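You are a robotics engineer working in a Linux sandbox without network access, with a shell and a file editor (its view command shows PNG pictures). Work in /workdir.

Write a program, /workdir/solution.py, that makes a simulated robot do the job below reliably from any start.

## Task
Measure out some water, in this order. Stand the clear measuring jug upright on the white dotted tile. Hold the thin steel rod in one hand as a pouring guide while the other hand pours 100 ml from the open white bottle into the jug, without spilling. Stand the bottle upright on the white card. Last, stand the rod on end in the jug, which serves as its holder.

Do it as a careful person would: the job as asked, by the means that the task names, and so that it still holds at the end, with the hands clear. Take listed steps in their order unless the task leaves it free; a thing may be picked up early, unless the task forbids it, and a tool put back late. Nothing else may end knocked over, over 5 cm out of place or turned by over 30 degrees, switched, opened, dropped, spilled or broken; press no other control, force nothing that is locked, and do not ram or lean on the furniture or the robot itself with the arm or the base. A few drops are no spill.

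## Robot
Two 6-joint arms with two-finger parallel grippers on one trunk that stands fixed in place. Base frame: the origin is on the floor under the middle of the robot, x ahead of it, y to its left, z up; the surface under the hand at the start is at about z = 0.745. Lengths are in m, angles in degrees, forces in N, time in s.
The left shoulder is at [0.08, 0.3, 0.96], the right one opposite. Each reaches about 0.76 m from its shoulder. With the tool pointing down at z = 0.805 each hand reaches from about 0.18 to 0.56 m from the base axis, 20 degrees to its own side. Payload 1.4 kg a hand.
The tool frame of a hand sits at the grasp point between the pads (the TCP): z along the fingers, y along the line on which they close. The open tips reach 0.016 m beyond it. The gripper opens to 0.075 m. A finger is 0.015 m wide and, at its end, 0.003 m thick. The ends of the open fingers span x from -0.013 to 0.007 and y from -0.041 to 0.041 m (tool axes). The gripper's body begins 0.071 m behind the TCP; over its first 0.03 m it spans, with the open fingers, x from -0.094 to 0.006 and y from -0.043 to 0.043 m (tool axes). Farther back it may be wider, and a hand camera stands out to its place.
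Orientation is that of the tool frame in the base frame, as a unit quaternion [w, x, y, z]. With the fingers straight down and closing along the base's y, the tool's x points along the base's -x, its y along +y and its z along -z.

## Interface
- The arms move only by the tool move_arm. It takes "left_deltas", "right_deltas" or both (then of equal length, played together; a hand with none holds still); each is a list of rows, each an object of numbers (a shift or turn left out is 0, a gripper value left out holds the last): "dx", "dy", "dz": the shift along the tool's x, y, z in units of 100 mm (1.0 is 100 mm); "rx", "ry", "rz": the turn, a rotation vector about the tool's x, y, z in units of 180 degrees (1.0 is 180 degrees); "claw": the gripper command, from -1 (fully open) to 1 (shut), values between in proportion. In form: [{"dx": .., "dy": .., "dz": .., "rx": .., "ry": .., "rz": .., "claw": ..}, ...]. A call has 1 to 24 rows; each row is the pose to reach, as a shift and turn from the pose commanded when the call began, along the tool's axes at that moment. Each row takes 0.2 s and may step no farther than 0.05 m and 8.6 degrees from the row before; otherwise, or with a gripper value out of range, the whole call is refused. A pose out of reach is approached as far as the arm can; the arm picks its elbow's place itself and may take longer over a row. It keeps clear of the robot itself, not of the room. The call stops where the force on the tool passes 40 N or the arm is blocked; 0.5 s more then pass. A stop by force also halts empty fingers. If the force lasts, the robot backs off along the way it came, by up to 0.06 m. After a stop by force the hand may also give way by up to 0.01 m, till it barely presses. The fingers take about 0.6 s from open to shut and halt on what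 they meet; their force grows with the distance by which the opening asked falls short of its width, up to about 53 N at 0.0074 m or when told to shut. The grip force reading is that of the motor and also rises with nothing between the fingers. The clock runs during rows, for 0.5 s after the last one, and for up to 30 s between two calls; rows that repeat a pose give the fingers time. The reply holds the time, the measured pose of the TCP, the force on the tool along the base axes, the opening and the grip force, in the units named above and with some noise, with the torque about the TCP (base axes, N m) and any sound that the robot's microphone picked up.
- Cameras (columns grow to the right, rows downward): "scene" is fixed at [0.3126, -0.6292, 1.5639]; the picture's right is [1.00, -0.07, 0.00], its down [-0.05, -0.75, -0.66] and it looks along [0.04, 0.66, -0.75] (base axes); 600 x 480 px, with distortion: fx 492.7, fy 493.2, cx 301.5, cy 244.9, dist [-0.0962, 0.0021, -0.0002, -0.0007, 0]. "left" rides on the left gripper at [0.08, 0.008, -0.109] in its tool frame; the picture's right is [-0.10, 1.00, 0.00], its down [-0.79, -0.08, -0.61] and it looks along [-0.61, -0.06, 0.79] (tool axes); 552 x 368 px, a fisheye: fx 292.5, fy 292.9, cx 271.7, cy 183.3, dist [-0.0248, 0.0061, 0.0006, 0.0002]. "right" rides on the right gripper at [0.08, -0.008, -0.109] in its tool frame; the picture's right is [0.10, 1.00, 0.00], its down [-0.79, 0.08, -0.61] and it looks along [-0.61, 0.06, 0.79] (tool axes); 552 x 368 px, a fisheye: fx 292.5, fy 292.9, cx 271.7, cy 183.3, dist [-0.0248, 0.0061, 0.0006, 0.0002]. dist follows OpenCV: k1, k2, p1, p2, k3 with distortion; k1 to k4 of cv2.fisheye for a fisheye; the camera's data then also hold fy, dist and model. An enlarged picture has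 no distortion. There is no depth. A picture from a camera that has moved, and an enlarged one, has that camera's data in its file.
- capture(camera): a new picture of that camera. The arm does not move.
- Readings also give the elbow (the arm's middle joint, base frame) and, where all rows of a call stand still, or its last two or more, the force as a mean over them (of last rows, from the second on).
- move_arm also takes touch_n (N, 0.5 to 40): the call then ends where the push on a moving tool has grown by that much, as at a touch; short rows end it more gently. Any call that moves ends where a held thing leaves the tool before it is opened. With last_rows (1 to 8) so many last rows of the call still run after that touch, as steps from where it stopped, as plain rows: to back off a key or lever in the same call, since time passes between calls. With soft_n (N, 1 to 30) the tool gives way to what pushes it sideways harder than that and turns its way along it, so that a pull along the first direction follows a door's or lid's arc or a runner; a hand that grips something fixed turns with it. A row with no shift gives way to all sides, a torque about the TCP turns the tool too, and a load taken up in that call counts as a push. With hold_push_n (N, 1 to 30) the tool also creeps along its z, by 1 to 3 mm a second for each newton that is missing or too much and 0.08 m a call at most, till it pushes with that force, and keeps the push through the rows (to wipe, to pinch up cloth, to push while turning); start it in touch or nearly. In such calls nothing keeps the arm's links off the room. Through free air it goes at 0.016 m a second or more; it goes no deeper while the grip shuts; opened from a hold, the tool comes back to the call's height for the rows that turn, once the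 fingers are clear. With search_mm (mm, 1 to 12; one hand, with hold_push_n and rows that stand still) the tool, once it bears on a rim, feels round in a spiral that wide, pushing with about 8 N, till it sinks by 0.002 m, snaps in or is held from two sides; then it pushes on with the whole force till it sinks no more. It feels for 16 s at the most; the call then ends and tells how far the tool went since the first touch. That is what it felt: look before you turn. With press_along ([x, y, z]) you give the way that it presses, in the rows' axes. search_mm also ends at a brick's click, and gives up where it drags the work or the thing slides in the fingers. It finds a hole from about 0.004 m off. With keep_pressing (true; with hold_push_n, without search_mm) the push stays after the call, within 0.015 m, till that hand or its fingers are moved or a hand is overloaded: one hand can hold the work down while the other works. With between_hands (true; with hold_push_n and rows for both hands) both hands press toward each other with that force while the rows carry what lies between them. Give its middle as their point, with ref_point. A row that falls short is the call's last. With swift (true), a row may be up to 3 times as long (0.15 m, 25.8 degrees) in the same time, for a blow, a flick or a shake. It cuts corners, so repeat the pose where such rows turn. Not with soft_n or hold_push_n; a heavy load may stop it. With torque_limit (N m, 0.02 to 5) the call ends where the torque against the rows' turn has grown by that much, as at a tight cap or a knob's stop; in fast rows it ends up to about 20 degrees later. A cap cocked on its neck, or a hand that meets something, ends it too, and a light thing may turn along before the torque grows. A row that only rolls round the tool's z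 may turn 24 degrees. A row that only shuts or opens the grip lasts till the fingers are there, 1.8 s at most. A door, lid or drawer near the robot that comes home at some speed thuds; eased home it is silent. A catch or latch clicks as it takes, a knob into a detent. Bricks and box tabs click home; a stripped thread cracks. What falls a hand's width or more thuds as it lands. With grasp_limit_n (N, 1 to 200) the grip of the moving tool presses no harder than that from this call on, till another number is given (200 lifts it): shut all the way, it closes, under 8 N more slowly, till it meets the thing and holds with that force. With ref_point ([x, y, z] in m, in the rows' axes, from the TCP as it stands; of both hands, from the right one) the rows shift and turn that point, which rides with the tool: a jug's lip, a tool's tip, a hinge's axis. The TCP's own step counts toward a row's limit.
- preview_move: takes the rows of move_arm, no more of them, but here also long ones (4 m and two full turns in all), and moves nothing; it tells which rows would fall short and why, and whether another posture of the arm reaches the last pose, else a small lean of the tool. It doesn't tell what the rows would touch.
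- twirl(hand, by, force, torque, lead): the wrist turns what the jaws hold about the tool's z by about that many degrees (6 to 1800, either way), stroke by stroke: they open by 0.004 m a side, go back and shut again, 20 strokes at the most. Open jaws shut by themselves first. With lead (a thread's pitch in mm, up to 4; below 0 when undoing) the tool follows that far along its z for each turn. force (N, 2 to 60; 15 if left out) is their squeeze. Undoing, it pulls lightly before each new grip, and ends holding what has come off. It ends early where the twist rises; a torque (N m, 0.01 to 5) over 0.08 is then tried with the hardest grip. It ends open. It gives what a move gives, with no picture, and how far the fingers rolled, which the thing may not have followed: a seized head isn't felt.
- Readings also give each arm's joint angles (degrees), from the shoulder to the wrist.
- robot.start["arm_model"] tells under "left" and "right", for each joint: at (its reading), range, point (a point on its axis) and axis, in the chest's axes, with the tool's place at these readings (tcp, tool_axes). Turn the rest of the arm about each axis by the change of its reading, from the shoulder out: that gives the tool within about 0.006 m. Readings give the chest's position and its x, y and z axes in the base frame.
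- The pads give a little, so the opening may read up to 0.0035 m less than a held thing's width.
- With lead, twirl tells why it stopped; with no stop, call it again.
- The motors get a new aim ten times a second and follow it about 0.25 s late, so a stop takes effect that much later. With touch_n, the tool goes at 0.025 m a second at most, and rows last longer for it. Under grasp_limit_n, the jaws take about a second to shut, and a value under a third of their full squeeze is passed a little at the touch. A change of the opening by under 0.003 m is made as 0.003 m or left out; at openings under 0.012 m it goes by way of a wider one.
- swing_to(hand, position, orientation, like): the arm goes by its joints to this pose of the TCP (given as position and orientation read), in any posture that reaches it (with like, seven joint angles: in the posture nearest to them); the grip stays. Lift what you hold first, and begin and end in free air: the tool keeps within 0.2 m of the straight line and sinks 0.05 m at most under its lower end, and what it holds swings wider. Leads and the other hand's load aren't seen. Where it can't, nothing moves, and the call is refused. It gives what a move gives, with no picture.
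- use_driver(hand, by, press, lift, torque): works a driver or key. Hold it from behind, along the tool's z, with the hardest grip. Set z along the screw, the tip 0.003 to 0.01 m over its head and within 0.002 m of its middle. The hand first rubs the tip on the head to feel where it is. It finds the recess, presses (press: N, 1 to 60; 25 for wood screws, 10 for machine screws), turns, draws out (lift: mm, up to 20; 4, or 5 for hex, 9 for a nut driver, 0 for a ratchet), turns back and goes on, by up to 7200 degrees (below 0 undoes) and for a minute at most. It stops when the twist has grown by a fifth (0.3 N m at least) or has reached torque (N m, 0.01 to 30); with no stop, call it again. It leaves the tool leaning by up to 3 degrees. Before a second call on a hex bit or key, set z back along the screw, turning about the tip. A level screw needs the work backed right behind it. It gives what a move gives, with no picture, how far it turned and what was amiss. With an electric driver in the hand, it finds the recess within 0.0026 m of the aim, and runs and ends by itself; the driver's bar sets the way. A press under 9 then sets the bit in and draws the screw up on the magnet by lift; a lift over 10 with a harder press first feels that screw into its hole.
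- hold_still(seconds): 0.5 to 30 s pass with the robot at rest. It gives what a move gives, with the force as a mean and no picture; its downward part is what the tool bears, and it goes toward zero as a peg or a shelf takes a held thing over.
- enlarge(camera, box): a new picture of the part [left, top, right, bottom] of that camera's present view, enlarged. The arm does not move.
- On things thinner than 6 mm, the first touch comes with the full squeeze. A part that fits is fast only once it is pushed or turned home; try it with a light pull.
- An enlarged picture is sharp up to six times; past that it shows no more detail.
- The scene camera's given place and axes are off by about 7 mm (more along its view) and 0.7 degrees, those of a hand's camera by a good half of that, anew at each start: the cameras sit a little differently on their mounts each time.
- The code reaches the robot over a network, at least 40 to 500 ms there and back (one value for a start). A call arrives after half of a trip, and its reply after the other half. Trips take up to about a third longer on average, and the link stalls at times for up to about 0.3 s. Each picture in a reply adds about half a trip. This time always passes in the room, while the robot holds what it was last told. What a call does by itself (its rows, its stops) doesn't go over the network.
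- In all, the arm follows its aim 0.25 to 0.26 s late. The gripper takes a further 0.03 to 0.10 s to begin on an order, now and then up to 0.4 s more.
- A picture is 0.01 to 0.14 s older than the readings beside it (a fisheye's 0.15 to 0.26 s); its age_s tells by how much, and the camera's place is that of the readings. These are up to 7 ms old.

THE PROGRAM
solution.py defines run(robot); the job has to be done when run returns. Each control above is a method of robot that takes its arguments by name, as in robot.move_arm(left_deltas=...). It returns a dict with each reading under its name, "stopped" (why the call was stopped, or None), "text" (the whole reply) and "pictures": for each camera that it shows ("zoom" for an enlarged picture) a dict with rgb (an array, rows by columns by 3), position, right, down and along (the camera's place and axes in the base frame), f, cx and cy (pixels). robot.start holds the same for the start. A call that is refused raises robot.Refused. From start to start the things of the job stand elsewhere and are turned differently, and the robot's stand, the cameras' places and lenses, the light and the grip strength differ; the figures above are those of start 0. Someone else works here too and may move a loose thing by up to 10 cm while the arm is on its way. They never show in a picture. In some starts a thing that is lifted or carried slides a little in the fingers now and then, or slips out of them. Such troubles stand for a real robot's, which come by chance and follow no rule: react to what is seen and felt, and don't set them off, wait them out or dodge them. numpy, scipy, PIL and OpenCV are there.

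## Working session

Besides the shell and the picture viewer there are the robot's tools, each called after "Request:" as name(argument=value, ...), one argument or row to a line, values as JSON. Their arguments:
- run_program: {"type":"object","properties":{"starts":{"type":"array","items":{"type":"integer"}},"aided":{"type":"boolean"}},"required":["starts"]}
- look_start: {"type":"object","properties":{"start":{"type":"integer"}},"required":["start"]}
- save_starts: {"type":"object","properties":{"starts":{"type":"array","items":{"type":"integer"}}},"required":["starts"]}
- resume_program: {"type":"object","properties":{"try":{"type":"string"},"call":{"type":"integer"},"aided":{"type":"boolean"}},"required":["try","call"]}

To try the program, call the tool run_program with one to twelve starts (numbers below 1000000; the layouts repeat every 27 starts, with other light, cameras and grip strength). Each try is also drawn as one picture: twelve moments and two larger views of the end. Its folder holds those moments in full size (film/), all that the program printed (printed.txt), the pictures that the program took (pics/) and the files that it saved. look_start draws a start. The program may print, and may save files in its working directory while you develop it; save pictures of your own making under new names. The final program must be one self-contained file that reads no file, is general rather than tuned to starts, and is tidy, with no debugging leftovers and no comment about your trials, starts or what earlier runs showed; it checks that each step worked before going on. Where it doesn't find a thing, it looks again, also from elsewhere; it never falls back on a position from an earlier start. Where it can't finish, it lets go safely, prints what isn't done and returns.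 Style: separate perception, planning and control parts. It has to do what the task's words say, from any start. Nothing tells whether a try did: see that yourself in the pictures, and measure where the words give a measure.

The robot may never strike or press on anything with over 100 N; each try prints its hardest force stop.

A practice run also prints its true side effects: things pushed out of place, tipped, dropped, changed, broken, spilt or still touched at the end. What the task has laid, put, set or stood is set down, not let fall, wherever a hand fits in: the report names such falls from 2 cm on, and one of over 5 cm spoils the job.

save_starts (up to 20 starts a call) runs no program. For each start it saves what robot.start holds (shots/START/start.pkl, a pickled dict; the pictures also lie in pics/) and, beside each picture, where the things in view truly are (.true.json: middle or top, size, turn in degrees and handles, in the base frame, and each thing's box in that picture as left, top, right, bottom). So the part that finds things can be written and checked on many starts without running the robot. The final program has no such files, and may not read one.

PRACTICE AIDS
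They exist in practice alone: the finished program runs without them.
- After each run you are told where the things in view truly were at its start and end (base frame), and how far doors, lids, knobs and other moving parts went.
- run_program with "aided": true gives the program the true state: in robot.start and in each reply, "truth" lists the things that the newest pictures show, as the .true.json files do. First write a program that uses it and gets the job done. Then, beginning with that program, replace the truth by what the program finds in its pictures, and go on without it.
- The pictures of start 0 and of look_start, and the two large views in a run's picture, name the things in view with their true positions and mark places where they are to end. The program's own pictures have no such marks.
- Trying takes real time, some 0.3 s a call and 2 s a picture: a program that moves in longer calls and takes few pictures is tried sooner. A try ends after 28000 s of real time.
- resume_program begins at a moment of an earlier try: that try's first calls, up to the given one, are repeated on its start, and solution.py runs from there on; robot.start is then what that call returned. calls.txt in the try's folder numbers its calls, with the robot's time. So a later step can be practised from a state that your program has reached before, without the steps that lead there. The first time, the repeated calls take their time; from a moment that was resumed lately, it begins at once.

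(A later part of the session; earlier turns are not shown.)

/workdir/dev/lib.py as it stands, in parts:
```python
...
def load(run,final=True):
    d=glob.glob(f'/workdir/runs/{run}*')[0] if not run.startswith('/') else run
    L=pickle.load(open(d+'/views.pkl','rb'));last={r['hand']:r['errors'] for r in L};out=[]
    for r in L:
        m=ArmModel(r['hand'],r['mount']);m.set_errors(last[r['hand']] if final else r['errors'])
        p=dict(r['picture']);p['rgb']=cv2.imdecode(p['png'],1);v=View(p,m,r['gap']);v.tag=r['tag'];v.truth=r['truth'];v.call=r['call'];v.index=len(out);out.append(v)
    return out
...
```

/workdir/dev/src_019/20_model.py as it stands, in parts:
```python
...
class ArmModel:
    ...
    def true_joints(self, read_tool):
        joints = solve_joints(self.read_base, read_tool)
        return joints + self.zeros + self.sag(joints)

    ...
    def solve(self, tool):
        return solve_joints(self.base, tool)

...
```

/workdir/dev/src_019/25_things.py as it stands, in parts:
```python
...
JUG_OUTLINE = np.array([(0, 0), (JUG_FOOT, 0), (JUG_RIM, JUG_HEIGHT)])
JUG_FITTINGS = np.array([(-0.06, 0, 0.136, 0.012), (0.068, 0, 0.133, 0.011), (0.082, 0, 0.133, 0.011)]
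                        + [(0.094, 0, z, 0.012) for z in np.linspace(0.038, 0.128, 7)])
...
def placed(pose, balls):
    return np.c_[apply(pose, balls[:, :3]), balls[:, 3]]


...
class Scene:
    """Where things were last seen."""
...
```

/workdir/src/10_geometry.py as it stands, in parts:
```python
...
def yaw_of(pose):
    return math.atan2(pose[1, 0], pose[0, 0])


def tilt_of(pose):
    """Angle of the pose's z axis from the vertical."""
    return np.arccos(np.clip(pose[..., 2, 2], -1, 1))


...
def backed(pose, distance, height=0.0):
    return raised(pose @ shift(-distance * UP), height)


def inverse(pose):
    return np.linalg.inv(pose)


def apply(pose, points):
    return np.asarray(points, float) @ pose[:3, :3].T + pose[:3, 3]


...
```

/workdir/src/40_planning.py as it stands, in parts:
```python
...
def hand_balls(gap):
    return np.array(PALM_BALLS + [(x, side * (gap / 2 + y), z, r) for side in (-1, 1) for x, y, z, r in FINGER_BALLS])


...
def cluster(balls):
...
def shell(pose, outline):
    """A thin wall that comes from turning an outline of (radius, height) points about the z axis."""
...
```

```bash
cd /workdir && cat src/44_moves.py; cat dev/rec.py; ls runs | tail -30; ls dev
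```

```text
# ======================================================================================
# Planning: the moves of the job
# ======================================================================================

CARRY = 0.028  # things are carried this far above what they stand on
LIFT = {"jug": CARRY + TILE_TOP - BENCH, "bottle": CARRY, "rod": CARRY}
OPENING = {"jug": 0.042, "bottle": FULL_GAP, "rod": 0.03}
WIDTH = {"jug": 0.008, "bottle": 2 * BOTTLE_RADIUS, "rod": 2 * ROD_RADIUS}
# The open hand comes from, and goes back to, so far behind and above its grasp.
APPROACH = {"jug": (0.03, 0.04), "bottle": (0.06, 0), "rod": (0.06, 0)}
# The hand that guides has the rod nearly in line with its fingers; the bend lets it reach farther with the rod upright.
ROD_BEND = rad(15)
ROD_IN_LINE = shift(PAD_DEPTH * UP) @ turn(Y, math.pi + ROD_BEND) @ shift(-ROD_PINCH * UP)
ROD_ENTRY = 0.05  # the rod goes this far along its axis to come to the bottle's lip
ROD_RELEASE = 0.022  # the opening that lets go of it inside the jug
# Grasps of the bottle, the handiest first: pitch, height, roll.
BOTTLE_GRASPS = ((25, 0.08, 0), (20, 0.085, 0), (15, 0.09, 0), (30, 0.08, 0), (25, 0.085, 180), (35, 0.08, 180), (38, 0.072, 0))
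POUR_TILTS = rad([0, 25, 45, 68, 83, 98])


def best_first(scores, count):
    """Indices of the best scores, as far as they are positive."""
    order = np.argsort(-scores.ravel())[:count]
    return [np.unravel_index(k, scores.shape) for k in order if scores.flat[k] > 0]


def liking(room, wish, ample=0.025):
    """Score that is positive where there is any room, and weighs more room against other wishes."""
    return np.where(room > 0.002, 1 + np.minimum(room, ample) / ample + 0.1 * wish, 0)


def loaded(space, name, in_hand):
    return space.with_hand(WIDTH[name], placed(in_hand, BALLS[name]))


def plan_jug_grasp(space, jug, target):
    """Score and pose (in the jug's frame) of the best pinch on the rim that can take the jug to the target."""
    angle, side, pitch = grid(rad(np.r_[-150:-44:15, 45:151:15]), (-1, 1), rad([22, 30, 45, 60, 75, 90]))
    # Fingers that come in flat overlap the curved wall mostly behind the TCP.
    ahead, height = np.interp(pitch, rad([22, 30, 45]), [0.012, 0.007, 0]), JUG_HEIGHT - 0.015
    grasps = (turn(Z, angle) @ shift([jug_radius(height), 0, height]) @ turn(Y, JUG_TAPER)
              @ tool_pose(np.outer(side * ahead, [0, 1, 0]), side * math.pi / 2, pitch))
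    opened, lifted = space.with_hand(OPENING["jug"]), raised(jug, LIFT["jug"]) @ grasps
    room = np.minimum(opened.room_to_approach(jug @ grasps, *APPROACH["jug"]), opened.room(lifted))
    scores = liking(room, pitch - np.abs(np.cos(angle))) * np.where((pitch < rad(25)) | (np.abs(angle) > rad(140)), 0.1, 1)
    found = []
    for detours, count in ((False, len(scores)), (True, 20)):
        for index in best_first(scores, count):
            plan = plan_set_down(space, "jug", inverse(grasps[index]), lifted[index], target, detours)
            if plan:
                found.append((plan[0] + scores[index], grasps[index]))
                if detours or len(found) == 30:
                    break
        if any(score > 2.7 for score, _ in found):
            break
    return max(found, key=lambda entry: entry[0], default=None)


def resting_poses(space, name, in_hand, start, target):
    """Scores and poses of the tool, best first, for standing a held thing on the target."""
    yaws = rad(np.arange(-180, 180, 7.5))
    tools = shift(target) @ turn(Z, yaws) @ inverse(in_hand)
    room = np.minimum(space.with_hand(OPENING[name]).room_to_approach(tools, *APPROACH[name]),
                      loaded(space, name, in_hand).room(raised(tools, CARRY)))
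    # The jug's handle is to point away from where the bottle will pour.
    wish = np.minimum(3 * np.cos(yaws - rad(90)), 0.5) if name == "jug" else 0
    scores = liking(room, wish - norm(difference(tools, start)[0]), 0.02)
    return [(scores[index], tools[index]) for index in best_first(scores, 10)[::2]]


def plan_set_down(space, name, in_hand, start, target, detours=True):
    """Score, final pose of the tool and the way to above it, for standing a held thing on the target; or None."""
    carrying, choices = loaded(space, name, in_hand), resting_poses(space, name, in_hand, start, target)
    for roundabout in sorted({False, detours}):
        for score, tool in choices:
            way = carrying.level_way(start, raised(tool, CARRY), roundabout)
            if way:
                return score - 0.4 * roundabout, tool, way
    return None


def rod_pinch(rods, pitch, roll, along=ROD_PINCH):
    """Tool that pinches the rod, pitched towards its foot, with the fingers closing level."""
    azimuth = np.arctan2(-rods[..., 1, 2], -rods[..., 0, 2])
    return backed(tool_pose(rods[..., :3, 3] + along * rods[..., :3, 2], azimuth, pitch, roll), PAD_DEPTH)


def rod_raising(rods, pitch, roll, count):
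    """Poses of the tool that swing a loosely pinched rod into line with the fingers.

    The rod's foot stays on the bench while its other end is lifted and the hand then tips over.
    """
    rise, slope = rad(42) + ROD_BEND * np.array([roll == 0, roll != 0])
    stage = np.linspace(0, 2, count)
    rises, pitches = np.interp(stage, [0, 1, 2], [0, rad(42), rise]), np.interp(stage, [0, 1, 2], [pitch, math.pi / 2, slope])
    lifted = rods[..., None, :, :] @ shift([ROD_FOOT, 0, 0]) @ turn(Y, -rises) @ shift([-ROD_FOOT, 0, 0])
    return rod_pinch(lifted, pitches, roll)


def room_to_pinch(space, tools):
    """The room for pinching the lying rod, for which the fingertips go down to the bench."""
    above = space.with_hand(OPENING["rod"]).room_to_approach(raised(tools, 0.014), *APPROACH["rod"])
    return np.minimum(above, 0.2 * space.model.slack(space.model.solve(tools)))


def room_to_raise(space, rods, pitch, roll):
    tools = rod_raising(rods, pitch, roll, 7)
    after = np.concatenate([tools[..., 1:, :, :], raised(tools[..., -1:, :, :], CARRY)], -3)
    return np.minimum(room_to_pinch(space, tools[..., 0, :, :]), space.with_hand(WIDTH["rod"]).room(after).min(-1))


ROD_GRASPS = list(zip(*grid(rad([90, 78, 102]), (0, math.pi))))


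def plan_rod_raising(space, rod):
    """Poses of the tool from the pinch to the raised rod, or None if there is no room for that where it lies."""
    scores = np.array([liking(room_to_raise(space, rod, pitch, roll) - 0.003, -8 * abs(pitch - math.pi / 2), 0.008)
                       for pitch, roll in ROD_GRASPS])
    return rod_raising(rod, *ROD_GRASPS[scores.argmax()], 25) if scores.max() > 0 else None


def plan_rod_shift(space, scene):
    """Pinch on the rod, and the way to a place on the bench where there is room to raise it; or None."""
    rod = scene["rod"]
    x, y, yaw = grid(scene.bench_edge + np.arange(0.08, 0.32, 0.04), np.arange(0.05, 0.42, 0.04), rad(np.arange(0, 360, 20)))
    places = lying_rod(np.c_[x, y], yaw)
    room = np.maximum(*(room_to_raise(space, places, math.pi / 2, roll) for roll in (0, math.pi)))
    ends = places[:, None] @ np.array([(0, 0, 0, 1), (0, 0, ROD_LENGTH, 1)])[:, :, None]
    room = np.where(ends[:, :, 0, 0].min(1) > scene.bench_edge + 0.05, room, 0)
    grasps = list(zip(*grid(rad([90, 78, 102, 66, 114]), (0, math.pi), (0.07, 0.04, 0.1, ROD_PINCH))))
    rooms = np.array([room_to_pinch(space, rod_pinch(rod, *grasp)) for grasp in grasps])
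    for (choice,) in best_first(liking(rooms, -np.arange(len(grasps)) / 10, 0.012), 10):
        pinch, tools = rod_pinch(rod, *grasps[choice]), rod_pinch(places, *grasps[choice])
        carrying = loaded(space, "rod", inverse(pinch) @ rod)
        spin, way = difference(tools, pinch)
        fits = np.min([room, room_to_pinch(space, tools), carrying.room(raised(tools, 0.012))], 0)
        for index in best_first(liking(fits - 0.006, -norm(spin) - 8 * norm(way), 0.004), 10):
            way = carrying.level_way(raised(pinch, CARRY), raised(tools[index], CARRY))
            if way:
                return pinch, tools[index], way
    return None


def plan_rod_rest(space, jug, in_hand):
    """Poses of the tool with the rod over the jug's mouth, and standing inside it, about to lean on the wall; or None."""
    carrying, opened = loaded(space, "rod", in_hand), space.with_hand(ROD_RELEASE)
    bearing, gap, spin = grid(rad(np.arange(0, 360, 10)), (0.01, 0.014, 0.02), rad(np.arange(0, 360, 15)))
    for margin, lean in zip(*grid((0.006, 0.003), rad([11, 15, 19, 23, 26, 29]))):
        out = JUG_RIM - ROD_RADIUS - gap - (JUG_HEIGHT - JUG_FLOOR) * np.tan(lean)
        tools = leaning_rod(jug[:3, 3] + out[:, None] * heading(bearing), bearing, lean) @ turn(Z, spin) @ inverse(in_hand)
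        room = np.minimum(opened.room_to_approach(tools, *APPROACH["rod"]), carrying.room(raised(tools, CARRY)))
        for (index,) in best_first((room >= margin) * (1 + room - 2 * gap), 30):
            for more, inward in zip(*grid(rad([0, 10, 20, 30]), (0.08, 0.04, 0))):
                mouth = jug[:3, 3] + (JUG_HEIGHT + 0.012) * UP + (out[index] - inward * more) * heading(bearing[index])
                entry = leaning_rod(mouth, bearing[index], lean + more) @ turn(Z, spin[index]) @ inverse(in_hand)
                if carrying.room(entry) > 2 * margin and carrying.room(line(entry, raised(tools[index], CARRY))).min() > margin - 0.001:
                    return entry, tools[index]
    return None


@dataclass
class Pour:
    """How the bottle is tipped over the jug."""
    mouth: np.ndarray  # the middle of the jug's mouth
    bearing: float  # the way in which the bottle points
    back: float  # how far its lip stays short of the middle

    def bottle(self, tilt):
        """The bottle's pose at this tilt; upright, it stands off beside the jug."""
        rise = np.interp(tilt, rad([0, 40, 68]), [0.01, 0.025, 0])
        clear = (self.height + rise) * np.sin(tilt) - (BOTTLE_RADIUS - BOTTLE_LIP + 0.012)
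        back = np.maximum(JUG_RIM - clear / np.maximum(np.cos(tilt), 1e-3), self.back)
        return (shift(self.mouth) @ turn(Z, self.bearing) @ shift(np.stack([-back, 0 * back, self.height + rise], -1))
                @ turn(Y, tilt) @ shift([-BOTTLE_LIP, 0, -BOTTLE_HEIGHT]))

    @property
    def height(self):
        return (BOTTLE_RADIUS - BOTTLE_LIP + 0.012 + (JUG_RIM - self.back) * math.cos(rad(68))) / math.sin(rad(68))

    @property
    def lip(self):
        return self.mouth + self.height * UP - self.back * heading(self.bearing)


def pours(space, jug, in_hand):
    """Ways of pouring, best first: score, the pour, and the bottle's pose in the hand turned about its axis to suit."""
    carrying, found = loaded(space, "bottle", in_hand), []
    across = math.atan2(*inverse(in_hand)[1::-1, 2])
    spins = rad(np.arange(-90, 91, 7.5))
    turned = in_hand @ turn(Z, across - spins + math.pi / 2)
    for bearing, back in zip(*grid(rad(np.arange(40, 171, 10)), (-0.012, 0.003, 0.018))):
        pour = Pour(jug[:3, 3] + JUG_HEIGHT * UP, bearing, back)
        room = carrying.room(pour.bottle(POUR_TILTS)[:, None] @ inverse(turned))
        scores = liking(room.min(0), -np.abs(spins - rad(20)), 0.012)
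        found += [(scores[index], pour, turned[index]) for index in best_first(scores, 2)]
    return sorted(found, key=lambda entry: -entry[0])


def dots_in_sight(model, tools, dots, blockers):
    """How many of the tile's dots the hand's camera sees from these poses of the tool."""
    cameras = tools @ model.mount
    local = (dots - cameras[:, None, :3, 3]) @ cameras[:, :3, :3]
    in_picture = (np.abs(np.arctan2(local[..., :2], local[..., 2:])) < rad([46, 32])).all(-1)
    return (in_picture & in_sight(cameras[:, :3, 3], dots, blockers)).sum(-1)


def guide_pose(pour, slant, veer, spin, below):
    """The rod just before the lip, with so much of it below, slanting so that the water falls onto it."""
    frame = shift(pour.lip + (ROD_RADIUS + 0.003) / np.cos(slant)[..., None] * heading(pour.bearing))
    return frame @ turn(Z, pour.bearing + veer) @ turn(Y, slant) @ turn(Z, spin) @ shift(np.outer(-below, UP))


def plan_guide(space, pouring, pour, bottle_in_hand, rod_in_hand, dots):
    """Score and pose of the hand that holds the rod to the bottle's lip and sees the dots under the jug."""
    slant, veer, spin, below = grid(rad([18, 26, 34, 42]), rad([-36, -18, 0, 18, 36]), rad(np.arange(0, 360, 15)), (0.084, 0.096))
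    rods = guide_pose(pour, slant, veer, spin, below)
    tools = rods @ inverse(rod_in_hand)
    bottles = pour.bottle(POUR_TILTS)
    others = [pouring.as_obstacle(joints) for joints in pouring.model.solve(bottles @ inverse(bottle_in_hand))]
    room = loaded(space, "rod", rod_in_hand).room_to_approach(tools, ROD_ENTRY)
    good = np.flatnonzero(room > 0.002)
    if len(good):
        room[good] = np.minimum(room[good], space.with_hand(WIDTH["rod"]).with_obstacles(*others).room(tools[good]))
    found = []
    for index in best_first(liking(room, -8 * slant - np.abs(veer), 0.007), 40):
        blockers = [others[3], others[-1], cluster(placed(rods[index], ROD_BALLS)),
                    cluster(placed(tools[index], hand_balls(WIDTH["rod"])[len(PALM_BALLS):]))]
        seen = dots_in_sight(space.model, tools[index][None], dots, blockers)[0]
        if seen >= 14:
            found.append((liking(room[index], seen / 5 - 8 * slant[index] - abs(veer[index]), 0.007), tools[index]))
    return max(found, key=lambda entry: entry[0], default=None)


def guided_pours(guiding, pouring, jug, bottle_in_hand, rod_in_hand, dots):
    """Plans, best first: the pour, the bottle's pose in the hand turned to suit it, and the pose of the hand with the rod."""
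    plans = []
    for score, pour, turned in pours(pouring, jug, bottle_in_hand)[:40]:
        guide = plan_guide(guiding, loaded(pouring, "bottle", turned), pour, turned, rod_in_hand, dots)
        if guide:
            plans.append((score + guide[0], pour, turned, guide[1]))
        if len(plans) >= 8:
            break
    return [plan[1:] for plan in sorted(plans, key=lambda plan: -plan[0])]


def bottle_grasps(space, bottle, card):
    """Poses of the tool that grip the bottle, first those that are best for standing it on the card."""
    yaws, plans = rad(np.arange(-180, 180, 5)), []
    for rank, (pitch, height, roll) in enumerate(BOTTLE_GRASPS):
        grasp = tool_pose(height * UP, 0, rad(pitch), rad(roll))
        tools = shift(bottle[:3, 3]) @ turn(Z, yaws) @ grasp
        room = space.with_hand(FULL_GAP).room_to_approach(tools, *APPROACH["bottle"])
        joints = np.nan_to_num(space.model.solve(tools))
        scores = liking(room, -np.abs(joints[:, 4]) - 0.7 * rank, 0.015)
        if scores.max() > 0:
            tool = tools[scores.argmax()]
            rests = resting_poses(space, "bottle", inverse(grasp), tool, card)
            plans.append((scores.max() + (rests[0][0] if rests else -1), tool))
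    return [tool for _, tool in sorted(plans, key=lambda plan: -plan[0])]


def bottle_holds(tilts):
    """Millilitres that the bottle can hold at these tilts."""
    heights = np.arange(0.003, BOTTLE_HEIGHT, 0.002)
    radii = np.interp(heights, [0.126, 0.163], [BOTTLE_RADIUS - 0.001, BOTTLE_LIP - 0.001])
    level = ((BOTTLE_HEIGHT - heights) / np.tan(np.asarray(tilts))[..., None] - BOTTLE_LIP + 0.001) / radii
    level = np.clip(level, -1, 1)
    return 1e6 * 0.002 * (radii ** 2 * (np.arccos(-level) + level * np.sqrt(1 - level ** 2))).sum(-1)


def tilt_to_pour(tilt, millilitres):
    """The tilt at which a bottle that is brim-full at this tilt has lost so much."""
    tilts = np.linspace(rad(30), POUR_TILTS[-1], 200)
    return float(np.interp(millilitres - bottle_holds(tilt), -bottle_holds(tilts), tilts))




# ---- dev recorder
import pickle as _pickle, time as _time, os as _os, traceback as _tb
np.set_printoptions(precision=4,suppress=True,linewidth=170)
_REC={'views':[],'calls':0,'truth':None,'tag':'','t':0,'off':np.zeros(3)}
_N=dict(jug='measuring jug',tile='calibration tile',bottle='water bottle',card='index card',rod='extension bar',cap='bottle cap')
_call=Link.call
def _rec_call(self,name,**a):
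    _REC['calls']+=1
    try: r=_call(self,name,**a)
    except Trouble as e:
        j=_REC.get('job');_p('  [stop]',e,j and [(np.degrees(a.joints).round().tolist(),a.held) for a in j.arms],j and Space(j.left.model,j.left.balls(),[j.body(j.right)]).clearance(j.left.joints).round(3));raise
    _REC['t']=r.get('time',_REC.get('t'))
    if r.get('truth'):
        _REC['truth']={**(_REC['truth'] or {}),**{t['name']:dict(t,call=_REC['calls']) for t in r['truth']}}
    if 'sound' in r['text'] or 'hear' in r['text']: print('  [sound]',_REC['calls'],[l for l in r['text'].split('\n') if 'sound' in l or 'hear' in l])
    return r
Link.call=_rec_call
_vinit=View.__init__
def _rec_view(self,picture,model,gap):
    _vinit(self,picture,model,gap)
    p={k:v for k,v in picture.items() if k!='rgb'};p['png']=cv2.imencode('.png',picture['rgb'])[1];j=_REC.get('job')
    self.index=len(_REC['views'])
    _REC['views'].append(dict(picture=p,hand=model.name,gap=gap,errors=model.errors.copy(),mount=model.read_mount,truth=_REC['truth'],call=_REC['calls'],tag=_REC['tag'],t=_REC.get('t'),
        scene=j and dict(j.scene.poses),edge=j and j.scene.bench_edge,held=j and {a.name:(a.held,a.in_hand,a.pose) for a in j.arms}))
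View.__init__=_rec_view
def _vs(name,pose):
    "believed middle minus truth (mm), after the gauge offset"
    t=(_REC['truth'] or {}).get(_N[name])
    if not t: return ''
    m=middle_of(name,pose)+(pose[:3,0]*.0143 if name=='jug' else 0)
    yaw=np.degrees(math.atan2(pose[1,2],pose[0,2]) if name=='rod' else yaw_of(pose))
    return f"err {((m-_REC['off']-t['centre'])*1e3).round(0)} yaw {yaw:.0f}/{t['yaw']:.0f} tilt {np.degrees(tilt_of(pose)):.1f}/{t['tilt']}"+('' if t.get('call')==_REC['calls'] else ' (old)')
def _wrap(owner,n,after=None):
    f=getattr(owner,n) if not isinstance(owner,dict) else owner[n]
    def g(*a,**k):
        r=f(*a,**k);after(r,*a);return r
    setattr(owner,n,g) if not isinstance(owner,dict) else owner.__setitem__(n,g)
def _p(*a): print(f"[{_REC['calls']} t{_REC['t']:.0f} v{len(_REC['views'])-1}]",*a)
_G=globals()
_wrap(_G,'find',lambda r,n,v,s:_p('find',n,len(v),f'{r[1]:.2f}',_vs(n,r[0])))
_wrap(_G,'jug_turn',lambda r,*a:_p('  turn',_vs('jug',r)))
_wrap(_G,'find_in_hand',lambda r,n,v,tool,g:_p('in hand',n,f'{r[1]:.2f}','change',(difference(r[0],g)[1]*1e3).round(1),np.degrees(difference(r[0],g)[0]).round(1),_vs(n,tool@r[0])))
_wrap(_G,'calibrate',lambda r,m,s:_p('calibrate',len(s),r[1].max().round(1),np.median(r[1]).round(1)))
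def _tile(r,*a):
    if _REC['truth'] and not _REC['off'].any(): _REC['off']=np.r_[r[:2,3]-_REC['truth'][_N['tile']]['centre'][:2],0]
    _p('tile',_REC['off'].round(4),_vs('tile',r))
_wrap(_G,'tile_from_dots',_tile)
_wrap(Arm,'grip',lambda r,a,*k:_p('grip',a.name,k,a.gap,a.reading('grip_force'),a.reading('wrist_force')))
_wrap(WaterGauge,'__init__',lambda r,g,*a:_p('gauge usable',g.usable.sum()))
_wrap(WaterGauge,'level',lambda r,g,rd,pat:r is not None and _p('level',f"tilt {np.degrees(tilt_of(_REC['job'].right.aim@_REC['job'].right.in_hand)):.1f}",f'{jug_volume(r):.1f} ml',[f'{jug_volume(d):.1f}/{s*1e3:.3f}' for d,s in rd]))
_wrap(_G,'find_rod_in_jug',lambda r,v,j,g:_p('rod in jug',f'{r[1]:.2f}',_vs('rod',r[0])))
_wrap(_G,'still_there',lambda r,n,v,s:_p('still there',n,r))
_wrap(_G,'plan_rod_shift',lambda r,*a:_p('rod shift',r is not None))
_wrap(_G,'plan_rod_rest',lambda r,s,j,ih:_p('rod rest',r and np.degrees(tilt_of(np.array(r)@ih)).round()))
_wrap(Job,'choose_pour',lambda r,j:_p('pour',f'bearing {np.degrees(r[0].bearing):.0f} back {r[0].back} slant {np.degrees(tilt_of(r[1]@j.left.in_hand)):.0f}','bottle',np.degrees(tilt_of(j.right.in_hand)).round(),j.right.pose[2,0].round(1)))
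for _n in ('get_bearings','stand_jug','take_rod','take_bottle','line_up','dose','stand_bottle','stand_rod'): _wrap(Job,_n,lambda r,j,*a,n=_n:_p('== done',n))
_settle=Arm.settle
def _rsettle(self,*a):
    w=self.aim;e=lambda:(difference(self.pose,w)[1]*1e3).round().astype(int).tolist();b=e();_settle(self,*a)
    if self.held and max(map(abs,b))>5: _p('  settle',self.name,self.held,b,e())
Arm.settle=_rsettle
_ginit=Cell.__init__
def _init(self,robot): _ginit(self,robot);_REC['job']=self
Cell.__init__=_init
_run=run
def run(robot):
    t=_time.time()
    if robot.start.get('truth'): _REC['truth']={x['name']:x for x in robot.start['truth']}
    try: _run(robot)
    except Exception: print(_tb.format_exc())
    finally:
        _pickle.dump(_REC['views'],open('views.pkl','wb'));print('real time',round(_time.time()-t),'cpu',round(_time.process_time()),'calls',_REC['calls'],'pictures',len(_REC['views']),'MB',__import__('resource').getrusage(0).ru_maxrss//1024)
012_start105
013_start2
013_start3
013_start6
014_start0
014_start1
014_start15
014_start21
014_start4
014_start8
015_start0
016_start0
017_start8
018_start8
019_start29
019_start30
019_start32
019_start34
019_start36
019_start38
019_start44
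019_start48
020_start29
020_start34
020_start36
020_start39
020_start41
020_start44
020_start45
020_start48
a.png
b.png
cal1.pkl
cal1.py
cal2.py
cal3.py
cal4.py
cal5.py
cal6.py
cal7.py
cal8.py
common.py
e20.py
e21.py
e22.py
e23.py
e24.py
e25.py
ed.py
j1.py
j2.py
j3.py
k0.py
k1.py
k2.py
k3.py
k4.py
k5.py
k6.py
k7.py
k8.py
k9.py
lib.py
m1.py
o1.py
o2.py
o3.py
o4.py
o5.py
o6.py
ov0.png
ov1.png
ov2.png
overview.py
p5.py
p6.py
plan0.py
plan1.py
plan2.py
plan3.py
plan4.py
plan5.py
plan6.py
plan7.py
plan8.py
plan9.py
q1.py
q10.py
q11.py
q12.py
q13.py
q14.py
q15.py
q16.py
q17.py
q18.py
q19.py
q2.py
q20.py
q21.py
q22.py
q23.py
q24.py
q25.py
q26.py
q3.py
q4.py
q5.py
q6.py
q7.py
q8.py
q9.py
r1.py
r2.py
rec.py
room.py
s1.py
sets.py
sight.pkl
solution_014.py
src_013
src_014
src_019
t1.py
v1.py
w1.py
w2.py
```

```bash
cd /workdir && head -60 runs/020_start44/printed.txt | cut -c1-190; ls runs/020_start44 runs/020_start44/film; sed -n 140,175p runs/020_start44/calls.txt | cut -c1-200
```

```text
[92 t143 v49] calibrate 19 1.1 0.7
[92 t143 v49] tile [0.0051 0.0044 0.    ] err [0. 0. 8.] yaw -35/-36 tilt 0.0/0
[92 t143 v49] find bottle 26 0.55 err [ 1. -1.  0.] yaw 0/-42 tilt 0.0/0
[92 t143 v49] find card 26 0.81 err [-0.  2.  1.] yaw 112/112 tilt 0.0/0
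[92 t143 v49] find rod 26 0.37 err [-11.  -1.  -2.] yaw 89/87 tilt 91.6/0
[92 t143 v49] find jug 26 0.24 err [24. -3.  1.] yaw 0/166 tilt 0.0/0
[92 t143 v49]   turn err [24. -2.  1.] yaw 2/166 tilt 0.0/0
[92 t143 v49] == done get_bearings
[102 t181 v55] find jug 6 0.25 err [27.  1.  1.] yaw 0/165 tilt 0.0/0
[102 t181 v55]   turn err [-1.  4.  1.] yaw 168/165 tilt 0.0/0
[115 t196 v63] find jug 6 0.27 err [-2.  3.  1.] yaw 168/165 tilt 0.0/0
[115 t196 v63]   turn err [-2.  3.  1.] yaw 168/165 tilt 0.0/0
[117 t202 v63] grip left (0.042,) 0.0421 0.1 [-2.2, 3.1, 1.8]
[120 t212 v64] find jug 1 0.18 err [27.  1.  1.] yaw 0/165 tilt 0.0/0
[120 t212 v64] still there jug True
[125 t221 v64] grip left (0,) 0.0078 60.3 [-3.5, 1.1, 0.5]
[128 t226 v64]   settle left jug [-7, 3, -21] [0, 1, 0]
[136 t240 v64]   settle left jug [1, -2, 8] [1, 0, 0]
[146 t253 v68] tile [0.0051 0.0044 0.    ] err [-1.  2.  8.] yaw -35/-36 tilt 0.0/0
[159 t272 v75] in hand jug 0.29 change [0.4 3.7 1. ] [ 2.8 -0.6  1.1] err [-0.  0.  0.] yaw 154/154 tilt 1.1/1
[166 t287 v75] grip left (0.042,) 0.0416 0.1 [-0.4, 1.9, -0.6]
[176 t303 v81] find jug 6 0.11 err [-18.  30.   1.] yaw 158/161 tilt 0.0/0
[192 t330 v87] find jug 4 0.15 err [ 37. -28. -15.] yaw 0/161 tilt 0.0/0
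[222 t398 v97] find jug 8 0.10 err [249. 427. -15.] yaw 0/161 tilt 0.0/0
[263 t490 v112] find jug 12 0.10 err [250. 425. -15.] yaw 0/161 tilt 0.0/0
Trouble in standing the jug on the tile: the jug is not to be seen.
[279 t520 v117] find jug 4 0.13 err [ 273. -225.  -15.] yaw 0/161 tilt 0.0/0
[302 t569 v126] find jug 8 0.12 err [ -33. -229.  -15.] yaw 0/161 tilt 0.0/0
[345 t665 v142] find jug 12 0.11 err [247. 428. -15.] yaw 0/161 tilt 0.0/0
Trouble in standing the jug on the tile: the jug is not to be seen.
[363 t698 v148] find jug 4 0.11 err [ -3. 557. -15.] yaw 0/161 tilt 0.0/0
[391 t755 v158] find jug 8 0.10 err [250. 429. -15.] yaw 0/161 tilt 0.0/0
[438 t859 v176] find jug 12 0.14 err [-52. 656. -15.] yaw 0/161 tilt 0.0/0
Trouble in standing the jug on the tile: the jug is not to be seen.
[452 t887 v180] find jug 4 0.20 err [-45. 620. -15.] yaw 0/161 tilt 0.0/0
[452 t887 v180]   turn err [-68. 631. -15.] yaw 128/161 tilt 0.0/0
[468 t917 v188] find jug 6 0.08 err [-95. 521. -15.] yaw 0/161 tilt 0.0/0
[480 t939 v192] find jug 4 0.15 err [-63. 685. -15.] yaw 0/161 tilt 0.0/0
[513 t1011 v203] find jug 8 0.09 err [ 63. -19. -15.] yaw 0/161 tilt 0.0/0
[549 t1101 v216] find jug 12 0.13 err [-56. 667. -15.] yaw 0/161 tilt 0.0/0
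Trouble in standing the jug on the tile: the jug is not to be seen.
[565 t1129 v221] find jug 4 0.15 err [-32. 555. -15.] yaw 0/161 tilt 0.0/0
[594 t1192 v231] find jug 8 0.10 err [-71. -65. -15.] yaw 0/161 tilt 0.0/0
[637 t1284 v247] find jug 12 0.13 err [251. 423. -15.] yaw 0/161 tilt 0.0/0
Trouble in standing the jug on the tile: the jug is not to be seen.
[651 t1310 v251] find jug 4 0.16 err [-69. 585. -15.] yaw 0/161 tilt 0.0/0
[678 t1377 v260] find jug 8 0.14 err [ -33. -223.  -15.] yaw 0/161 tilt 0.0/0
[718 t1467 v275] find jug 12 0.13 err [-74. 653. -15.] yaw 0/161 tilt 0.0/0
Trouble in standing the jug on the tile: the jug is not to be seen.
[737 t1500 v281] find jug 4 0.14 err [-39. -46. -15.] yaw 0/161 tilt 0.0/0
[766 t1565 v291] find jug 8 0.09 err [251. 425. -15.] yaw 0/161 tilt 0.0/0
[813 t1677 v308] find jug 12 0.10 err [249. 423. -15.] yaw 0/161 tilt 0.0/0
Trouble in standing the jug on the tile: the jug is not to be seen.
[827 t1704 v312] find jug 4 0.12 err [-105. -198.  -15.] yaw 0/161 tilt 0.0/0
[858 t1763 v324] find jug 8 0.13 err [ -63. -109.  -15.] yaw 0/161 tilt 0.0/0
[896 t1850 v339] find jug 12 0.10 err [252. 409. -15.] yaw 0/161 tilt 0.0/0
Trouble in standing the jug on the tile: the jug is not to be seen.
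Not done: standing the jug on the tile.
Not done: pouring the water along the rod.
Not done: standing the bottle on the card.
runs/020_start44:
calls.txt
film
film.png
pics
printed.txt
solution.py
views.pkl

runs/020_start44/film:
00_0s.png
01_47s.png
02_98s.png
03_172s.png
04_264s.png
05_421s.png
06_647s.png
07_849s.png
08_1056s.png
09_1233s.png
10_1526s.png
11_1871s.png
140 248.3 s capture
141 249.7 s hold_still
142 250.0 s capture
143 251.4 s hold_still
144 251.7 s capture
145 253.2 s hold_still
146 253.5 s enlarge
147 256.9 s move_arm
148 257.2 s capture
149 257.6 s enlarge
150 260.8 s move_arm
151 261.1 s capture
152 262.6 s hold_still
153 262.8 s capture
154 264.3 s hold_still
155 264.6 s capture
156 266.0 s hold_still
157 266.3 s enlarge
158 271.9 s move_arm
159 272.4 s capture
160 278.1 s move_arm
161 279.5 s move_arm
162 280.9 s move_arm
163 282.3 s move_arm
164 283.7 s move_arm
165 285.7 s move_arm
166 287.3 s move_arm
167 289.3 s move_arm
168 292.6 s move_arm
169 292.9 s capture
170 293.3 s enlarge
171 298.8 s move_arm
172 299.1 s capture
173 299.6 s enlarge
174 302.8 s move_arm
175 303.0 s capture
```

```bash
cd /workdir && cat src/40_planning.py; cat dev/lib.py dev/ed.py
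```

```text
# ======================================================================================
# Planning: free space
# ======================================================================================

# The arm as balls (x, y, z, radius) in the frames of its links.
LINK_BALLS = {1: [(0, 0, z, 0.038) for z in (0.1, 0.16, 0.22)],
              2: [(0, 0, 0, 0.05), (0.04, 0, 0.05, 0.045)] + [(x, 0, 0.06, 0.036) for x in (0.09, 0.14, 0.19, 0.245)],
              3: [(0.04, 0, 0.03, 0.035), (0.074, 0, 0.065, 0.04)]}
PALM_BALLS = ([(-0.044, 0, z, 0.032) for z in (-0.166, -0.135, -0.105)]
              + [(0.09, 0, -0.122, 0.023), (0.055, 0, -0.122, 0.01), (0.02, 0, -0.122, 0.01)]
              + [(x, y, -0.08, 0.019) for x in (-0.011, -0.044, -0.077) for y in (-0.027, 0, 0.027)])
FINGER_BALLS = [(0, 0.002, 0.01, 0.007), (-0.003, 0.004, -0.002, 0.009), (-0.006, 0.006, -0.016, 0.012),
                (-0.006, 0.011, -0.036, 0.014), (-0.027, 0.008, -0.03, 0.014), (-0.006, 0.014, -0.055, 0.016),
                (-0.035, 0.014, -0.052, 0.016), (-0.06, 0.016, -0.052, 0.013), (-0.085, 0.018, -0.053, 0.011)]


def hand_balls(gap):
    return np.array(PALM_BALLS + [(x, side * (gap / 2 + y), z, r) for side in (-1, 1) for x, y, z, r in FINGER_BALLS])


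def arm_balls(frames, hand):
    """Centres (..., n, 3) and radii of the balls that stand for the arm and for the hand with its load."""
    centres, radii = [], []
    for link, balls in [*LINK_BALLS.items(), (5, hand)]:
        balls, frame = np.array(balls, float), frames[..., link, :, :]
        centres.append(balls[:, :3] @ np.swapaxes(frame[..., :3, :3], -1, -2) + frame[..., None, :3, 3])
        radii.append(balls[:, 3])
    return np.concatenate(centres, -2), np.concatenate(radii)


def block(low, high):
    """An obstacle is a function that gives the distance of points from it."""
    middle, half = (np.array(high) + low) / 2, (np.array(high) - low) / 2

    def distance(points):
        out = np.abs(points - middle) - half
        return norm(np.maximum(out, 0)) + np.minimum(out.max(-1), 0)
    return distance


def post(place, radius, top):
    def distance(points):
        out = np.stack([norm(points[..., :2] - place[:2]) - radius, points[..., 2] - top], -1)
        return norm(np.maximum(out, 0)) + np.minimum(out.max(-1), 0)
    return distance


def cluster(balls):
    centres, radii = balls[:, :3], balls[:, 3]

    def distance(points):
        square = (points ** 2).sum(-1)[..., None] - 2 * points @ centres.T + (centres ** 2).sum(-1)
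        return (np.sqrt(np.maximum(square, 0)) - radii).min(-1)
    return distance


def shell(pose, outline):
    """A thin wall that comes from turning an outline of (radius, height) points about the z axis."""
    back, starts, steps = inverse(pose), outline[:-1], np.diff(outline, axis=0)

    def distance(points):
        local = apply(back, points)
        off = np.stack([norm(local[..., :2]), local[..., 2]], -1)[..., None, :] - starts
        share = np.clip((off * steps).sum(-1) / (steps ** 2).sum(-1), 0, 1)
        return norm(off - share[..., None] * steps).min(-1)
    return distance


def widened(obstacle, margin):
    return lambda points: obstacle(points) - margin


def bench_top(points):
    return points[..., 2] - BENCH


def furniture(bench_edge):
    """The robot's stand and mast, and the wall and the wall cupboard behind the bench's front edge."""
    return [block([-0.08, -0.44, 0], [0.175, 0.44, 0.86]), post(np.array([-0.047, 0]), 0.035, 2.0),
            block([bench_edge + 0.44, -2, 0], [2, 2, 2]), block([bench_edge + 0.2, -0.08, 1.145], [2, 2, 2])]


def obstacles(scene, without=()):
    out = [bench_top, *furniture(scene.bench_edge)]
    for name, pose in scene.poses.items():
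        if name in without:
            continue
        if name == "jug":
            out += [shell(pose, JUG_OUTLINE), cluster(placed(pose, JUG_FITTINGS))]
        elif name == "bottle":
            out.append(widened(cluster(placed(pose, BOTTLE_BALLS)), 0.005))
        elif name == "rod":
            out.append(cluster(placed(pose, ROD_BALLS)))
        elif name in ("tile", "cap"):
            out.append(post(pose[:3, 3], 0.07 if name == "tile" else CAP_RADIUS, TILE_TOP))
    return out


def connect(start, goal, stops, free):
    """A way to the goal through one of the stops, or else two, along which each leg is free; or None."""
    early, late = [], []
    for stop in stops:
        leaves, arrives = free(start, stop), free(stop, goal)
        if leaves and arrives:
            return [stop, goal]
        early += [stop] * bool(leaves)
        late += [stop] * bool(arrives)
    return next(([first, second, goal] for first in early[:20] for second in late[:20] if free(first, second)), None)


def in_sight(eyes, targets, blockers):
    """For each eye and target, whether nothing lies between them."""
    share = np.linspace(0.04, 0.9, 24)[:, None]
    points = eyes[:, None, None] * share + np.asarray(targets)[:, None] * (1 - share)
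    return np.min([blocker(points).min(-1) for blocker in blockers], 0) > 0.002


class Space:
    """What one arm, with a given hand and load, may do among obstacles."""

    def __init__(self, model, hand, obstacles):
        self.model, self.hand, self.obstacles = model, hand, obstacles

    def clearance(self, joints):
        """Distance from the nearest obstacle; negative where the posture is out of reach."""
        joints = np.asarray(joints)
        reached = self.model.slack(joints) >= 0
        out = np.full(joints.shape[:-1], -1.0)
        if reached.any():
            frames = self.model.frames(joints[reached])
            centres, radii = arm_balls(frames, self.hand)
            # The base joint would have to race if the wrist came close to its axis.
            off_axis = (frames[:, 4, :3, 3] - frames[:, 0, :3, 3])[:, None] @ frames[:, 0, :3, :1]
            out[reached] = np.min([off_axis.ravel() - 0.07, self.from_own_arm(frames, centres[:, -len(self.hand):])]
                                  + [(obstacle(centres) - radii).min(-1) for obstacle in self.obstacles], 0)
        return out

    def from_own_arm(self, frames, centres):
        """Room between the hand's balls and the arm's foot and upper link."""
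        upper = (centres - frames[:, 1, None, :3, 3]) @ frames[:, 1, :3, :3]
        upper[..., 2] -= np.clip(upper[..., 2], 0, 0.22)
        return (np.minimum(norm(upper) - 0.052, post(self.model.base[:3, 3], 0.06, 1.0)(centres)) - self.hand[:, 3]).min(-1)

    def room(self, tools):
        """How much room there is at these poses of the tool, both from obstacles and from joint limits."""
        joints = self.model.solve(tools)
        return np.minimum(self.clearance(joints), 0.2 * self.model.slack(joints))

    def room_to_approach(self, tools, distance, height=0.0):
        return np.min([self.room(backed(tools, share * distance, share * height)) for share in (0, 0.5, 1)], 0)

    def with_hand(self, gap, load=np.empty((0, 4))):
        return Space(self.model, np.vstack([hand_balls(gap), load]), self.obstacles)

    def with_obstacles(self, *more):
        return Space(self.model, self.hand, [*self.obstacles, *more])

    def as_obstacle(self, joints):
        return cluster(np.c_[arm_balls(self.model.frames(joints), self.hand)])

    def level_way(self, start, goal, detours=True, margin=0.014):
        """Poses of the tool that lead from start to goal, turning about the vertical only, or None."""
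        ends = self.room(np.array([start, goal])) - 0.002

        def free(a, b):
            tools = line(a, b, 0.015, rad(6))
            allowed = [end + 0.1 * norm(tools[:, :3, 3] - at[:3, 3]) for end, at in zip(ends, (start, goal))]
            return (self.room(tools) >= np.minimum(margin, np.minimum(*allowed))).all()

        if ends.min() < -0.02:
            return None
        if free(start, goal):
            return [goal]
        if not detours:
            return None
        count = 1200
        spread = RANDOM.uniform(0.2, 1, (count, 1))
        away = spread * RANDOM.normal(size=(count, 3)) * [0.1, 0.1, 0.05]
        away[:, 2] = np.abs(away[:, 2])
        stops = shift(away) @ blend(start, goal, RANDOM.uniform(0, 1, count))
        stops[:, :3, :3] = (turn(Z, spread[:, 0] * RANDOM.normal(0, 0.5, count)) @ stops)[:, :3, :3]
        stops = stops[self.room(stops) >= margin + 0.002]
        detour = sum(norm(stops[:, :3, 3] - end[:3, 3]) for end in (start, goal)) + stops[:, 2, 3]
        return connect(start, goal, stops[np.argsort(detour)][:250], free)

    def route(self, start, goal, margin=0.025):
        """Joint postures that lead from start to goal, or None."""
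        start = np.clip(start, JOINT_LOW + self.model.zeros + 1e-6, JOINT_HIGH + self.model.zeros - 1e-6)
        ends = self.clearance([start, goal]) - 0.002

        def free(a, b):
            joints = np.linspace(a, b, int(np.abs(b - a).max() / 0.04) + 2)
            allowed = [end + 0.04 * np.abs(joints - at).max(1) for end, at in zip(ends, (start, goal))]
            return (self.clearance(joints) >= np.minimum(margin, np.minimum(*allowed))).all()

        if free(start, goal):
            return [goal]
        spread = RANDOM.uniform(0.1, 0.9, (500, 1))
        stops = start + (goal - start) * RANDOM.uniform(0, 1, (500, 1)) + spread * RANDOM.normal(size=(500, 6))
        stops = stops[self.clearance(stops) >= margin]
        stops = stops[np.argsort(norm(stops - start) + norm(stops - goal))]
        return connect(start, goal, stops, free)

    def viewpoints(self, target, radius, distances, elevations, margin=0.03):
        """Postures from which a ball round the target shows whole, beyond the fingertips."""
        count = 6000
        distance, elevation = RANDOM.uniform(*distances, count), RANDOM.uniform(*elevations, count)
        azimuth, spin = RANDOM.uniform(-math.pi, math.pi, (2, count))
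        spare = np.maximum(rad(14) - radius / distance, 0)
        across, down = RANDOM.uniform(-0.4, 0.4, count), rad(-22) + spare * RANDOM.uniform(-1, 1, count)
        cameras = (tool_pose(target, azimuth, elevation, spin) @ shift(np.outer(-distance, UP))
                   @ turn(Y, -across) @ turn(X, down))
        joints = self.model.solve(cameras @ inverse(self.model.mount))
        return joints[self.clearance(joints) >= margin]


def varied(postures, start, count):
    """Postures as unlike each other as may be, in an order that makes for short ways."""
    if not len(postures):
        return []
    chosen = [postures[norm(postures - start).argmin()]]
    weights = np.array([1, 1.5, 1.5, 1.2, 1.2, 0.6])
    while len(chosen) < count:
        chosen.append(postures[np.min([norm((postures - c) * weights) for c in chosen], 0).argmax()])
    tour = [start]
    while chosen:
        tour.append(chosen.pop(int(np.argmin([np.abs(c - tour[-1]).max() for c in chosen]))))
    return tour[1:]


def arm_views(model, postures, start, target, count):
    """Postures, each near the one before, from which the target is seen closely and from different sides."""
    rays = (model.tool(postures) @ model.mount)[:, :3, 3] - target
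    chosen, apart = [], np.full(len(postures), rad(45))
    for _ in range(min(count, len(postures))):
        index = (4 * apart - 4 * norm(rays) - 2 * np.abs(unit(rays)[:, 2] - 0.8) - 0.4 * np.abs(postures - start).max(1)).argmax()
        apart = np.minimum(apart, np.arccos(np.clip(unit(rays) @ unit(rays[index]), -1, 1)))
        start = postures[index]
        chosen.append(start)
    return chosen


import glob,pickle,sys,os
for _f in sorted(glob.glob('/workdir/src/[0-6]*.py')): exec(compile(open(_f).read(),_f,'exec'))
from common import tile as montage
np.set_printoptions(precision=4,suppress=True,linewidth=170)
def load(run,final=True):
    d=glob.glob(f'/workdir/runs/{run}*')[0] if not run.startswith('/') else run
    L=pickle.load(open(d+'/views.pkl','rb'));last={r['hand']:r['errors'] for r in L};out=[]
    for r in L:
        m=ArmModel(r['hand'],r['mount']);m.set_errors(last[r['hand']] if final else r['errors'])
        p=dict(r['picture']);p['rgb']=cv2.imdecode(p['png'],1);v=View(p,m,r['gap']);v.tag=r['tag'];v.truth=r['truth'];v.call=r['call'];v.index=len(out);out.append(v)
    return out
def bgr(v,mask=False):
    im=v.rgb[:,:,::-1].copy()
    if mask:
        cv2.drawContours(im,cv2.findContours(v.free,1,1)[0],-1,(255,0,255),1)
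    cv2.putText(im,str(v.index),(4,14),0,.5,(0,255,255));return im
def dots(im,v,pts,col=(0,0,255),s=1):
    for u in v.project(np.reshape(pts,(-1,3))):
        if np.isfinite(u).all() and np.abs(u).max()<5000: cv2.circle(im,tuple(((u+.5)*s*16-8).astype(int)),8,col,-1,cv2.LINE_AA,4)
    return im

def true_pose(T,name):
    n=dict(jug='measuring jug',tile='calibration tile',bottle='water bottle',card='index card',rod='extension bar',cap='bottle cap')[name];t=T[n]
    z=dict(tile=TILE_TOP,card=CARD_TOP,rod=BENCH+.008,cap=BENCH).get(name,t['foot_top_z'][0])
    P=shift([*t['centre'][:2],z])@turn(Z,rad(t['yaw']))
    return P@shift([-.0143,0,0]) if name=='jug' else P
def loadcal(run):
    """views recalibrated with the present code, gauge shifted onto the truth"""
    d=glob.glob(f'/workdir/runs/{run}*')[0] if not run.startswith('/') else run
    V=load(d,False);M={}
    for v in V: v.model=M.setdefault(v.model.name,v.model)
    T={}
    for v in V[::-1]: T.update(v.truth or {})
    f=d+'/recal.pkl'
    if not os.path.exists(f):
        for m in M.values(): m.set_errors(np.zeros(18))
        S=[];c=true_pose(T,'tile')[:3,3]
        for v in V:
            if v.tag=='cal' and v.fisheye is None:
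                v.locate();P=find_dots(v,c)
                if P is not None: S.append((v,P))
        P,mis=calibrate(list(M.values()),S)
        if mis.max()>2.5:
            S.pop(mis.argmax());P,mis=calibrate(list(M.values()),S)
        off=min([apply(P,s*TILE_MIDDLE)-c for s in (1,-1)],key=lambda o:-1) if math.cos(yaw_of(P)-yaw_of(true_pose(T,'tile')))>0 else apply(P,-TILE_MIDDLE)-c
        print('gauge',off.round(4),mis.max().round(1))
        for m in M.values(): m.errors[3:6]-=off
        pickle.dump({h:m.errors for h,m in M.items()},open(f,'wb'))
    for h,e in pickle.load(open(f,'rb')).items(): M[h].set_errors(e)
    for v in V: v.locate()
    return V,T
def heat(a,lo=None,hi=None):
    lo=np.nanmin(a) if lo is None else lo;hi=np.nanmax(a) if hi is None else hi
    return cv2.applyColorMap(np.clip(np.nan_to_num((a-lo)/(hi-lo))*255,0,255).astype(np.uint8),cv2.COLORMAP_INFERNO)
def true_pose(T,name):
    n=dict(jug='measuring jug',tile='calibration tile',bottle='water bottle',card='index card',rod='extension bar',cap='bottle cap')[name];t=T[n]
    if name=='rod': return lying_rod(t['centre'],rad(t['yaw']))
    z=dict(tile=TILE_TOP,card=CARD_TOP,cap=BENCH).get(name,t['foot_top_z'][0])
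    P=shift([*t['centre'][:2],z])@turn(Z,rad(t['yaw']))
    return P@shift([-.0143,0,0]) if name=='jug' else P
def err(a,b):
    s,w=difference(a,b);return f'{(w*1e3).round(1)} {np.degrees(norm(s)):.1f}deg'
def sub(f,a,b,n=1):
    p='/workdir/src/'+f if not f.startswith('/') else f;s=open(p).read();assert s.count(a)>=1,(f,a);assert n!=1 or s.count(a)==1,(f,a,s.count(a));open(p,'w').write(s.replace(a,b))
def between(f,a,b,new):
    p='/workdir/src/'+f if not f.startswith('/') else f;s=open(p).read();i=s.index(a);j=s.index(b,i);open(p,'w').write(s[:i]+new+s[j:])
```

```bash
cd /workdir/dev && cat > q27.py <<'E'
from lib import *
d='/workdir/runs/020_start44'
L=pickle.load(open(d+'/views.pkl','rb'))
V=load(d)
r=L[75];print(r['hand'],r['held']['left'][0]);ih=L[76]['scene']['jug']
print('jug after',ih[:3,3],np.degrees(yaw_of(ih)))
m=[v.model for v in V if v.model.name=='left'][-1]
held=r['held']['left']
tool=held[2];print('tool',tool[:3,3],np.degrees(tilt_of(tool)),np.degrees(m.solve(tool)).round())
inh=held[1]
T=ih@inverse(inh)
print(T[:3,3]-ih[:3,3])
sc=Scene(L[76]['edge'],L[76]['scene'])
jugobs=[shell(ih,JUG_OUTLINE),cluster(placed(ih,JUG_FITTINGS))]
for s in np.linspace(0,1,6):
    t=backed(T,s*0.03,s*0.04);j=m.solve(t)
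    hb=placed(t,hand_balls(.042))
    print(s,np.degrees(j).round(),[ (o(hb[:,:3])-hb[:,3]).min().round(4) for o in jugobs], t[2,3]-ih[2,3])
j0=j
v=V[76];j1=v.model.true_joints(v.read_tool);print(np.degrees(j1).round())
for s in np.linspace(0,1,21):
    j=j0+(j1-j0)*s;t=m.tool(j);hb=placed(t,hand_balls(.042))
    print(round(s,2),[ (o(hb[:,:3])-hb[:,3]).min().round(4) for o in jugobs], apply(inverse(ih),t[:3,3]))
E
python3 q27.py
```

```text
left jug
jug after [ 0.4231 -0.1206  0.761 ] 157.5
tool [ 0.4075 -0.0642  0.9198] 119.8560650985997 [-61.  41.  73.  50.  58. -77.]
[-0.0161  0.0571  0.13  ]
0.0 [-61.  43.  77.  45.  58. -77.] [np.float64(0.0086), np.float64(0.0132)] 0.13
0.2 [-62.  42.  76.  48.  58. -78.] [np.float64(0.0151), np.float64(0.0192)] 0.14099216516341007
0.4 [-62.  42.  74.  51.  58. -79.] [np.float64(0.0151), np.float64(0.0261)] 0.15198433032682013
0.6000000000000001 [-63.  41.  72.  55.  59. -80.] [np.float64(0.0179), np.float64(0.0323)] 0.1629764954902302
0.8 [-64.  41.  70.  58.  59. -82.] [np.float64(0.0247), np.float64(0.039)] 0.17396866065364014
1.0 [-64.  41.  67.  62.  59. -83.] [np.float64(0.0336), np.float64(0.0446)] 0.1849608258170502
[-47.  32.  80.  30.   4. -83.]
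0.0 [np.float64(0.0336), np.float64(0.0446)] [ 0.0558 -0.029   0.185 ]
0.05 [np.float64(0.0279), np.float64(0.0431)] [ 0.0532 -0.0283  0.1808]
0.1 [np.float64(0.0225), np.float64(0.0421)] [ 0.0505 -0.0274  0.1772]
0.15 [np.float64(0.0172), np.float64(0.0392)] [ 0.0476 -0.0262  0.174 ]
0.2 [np.float64(0.0123), np.float64(0.0362)] [ 0.0448 -0.0248  0.1713]
0.25 [np.float64(0.0077), np.float64(0.0336)] [ 0.0418 -0.0231  0.169 ]
0.3 [np.float64(0.0036), np.float64(0.0312)] [ 0.0388 -0.0214  0.1673]
0.35 [np.float64(0.0008), np.float64(0.0292)] [ 0.0357 -0.0195  0.1661]
0.4 [np.float64(0.0005), np.float64(0.0278)] [ 0.0325 -0.0175  0.1654]
0.45 [np.float64(0.0028), np.float64(0.027)] [ 0.0294 -0.0155  0.1652]
0.5 [np.float64(0.0064), np.float64(0.0268)] [ 0.0262 -0.0134  0.1656]
0.55 [np.float64(0.0093), np.float64(0.0272)] [ 0.023  -0.0114  0.1664]
0.6 [np.float64(0.0122), np.float64(0.0282)] [ 0.0198 -0.0094  0.1678]
0.65 [np.float64(0.0158), np.float64(0.0299)] [ 0.0166 -0.0074  0.1696]
0.7 [np.float64(0.0197), np.float64(0.0321)] [ 0.0135 -0.0056  0.172 ]
0.75 [np.float64(0.0239), np.float64(0.0348)] [ 0.0105 -0.0038  0.1748]
0.8 [np.float64(0.0278), np.float64(0.038)] [ 0.0076 -0.0023  0.1781]
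0.85 [np.float64(0.0318), np.float64(0.0416)] [ 0.0047 -0.0008  0.1819]
0.9 [np.float64(0.0361), np.float64(0.0456)] [0.002  0.0004 0.186 ]
0.95 [np.float64(0.0405), np.float64(0.0498)] [-0.0005  0.0014  0.1906]
1.0 [np.float64(0.0451), np.float64(0.0543)] [-0.0028  0.0022  0.1956]
```

```bash
cd /workdir && cp solution.py dev/solution_020.py && cat > solution.py <<'E'
def run(robot):
    for k in range(2):
        r=robot.capture(camera="scene")
        print(r['time'] if 'time' in r else '',[(t['name'],t['centre'],t['yaw'],t['tilt']) for t in r['truth'] if t['name'] in('measuring jug','calibration tile')])
        r=robot.hold_still(seconds=1)
        print(r['left_position'],r['left_wrist_force'],r['left_finger_gap'])
E
```

```text
(no output)
```

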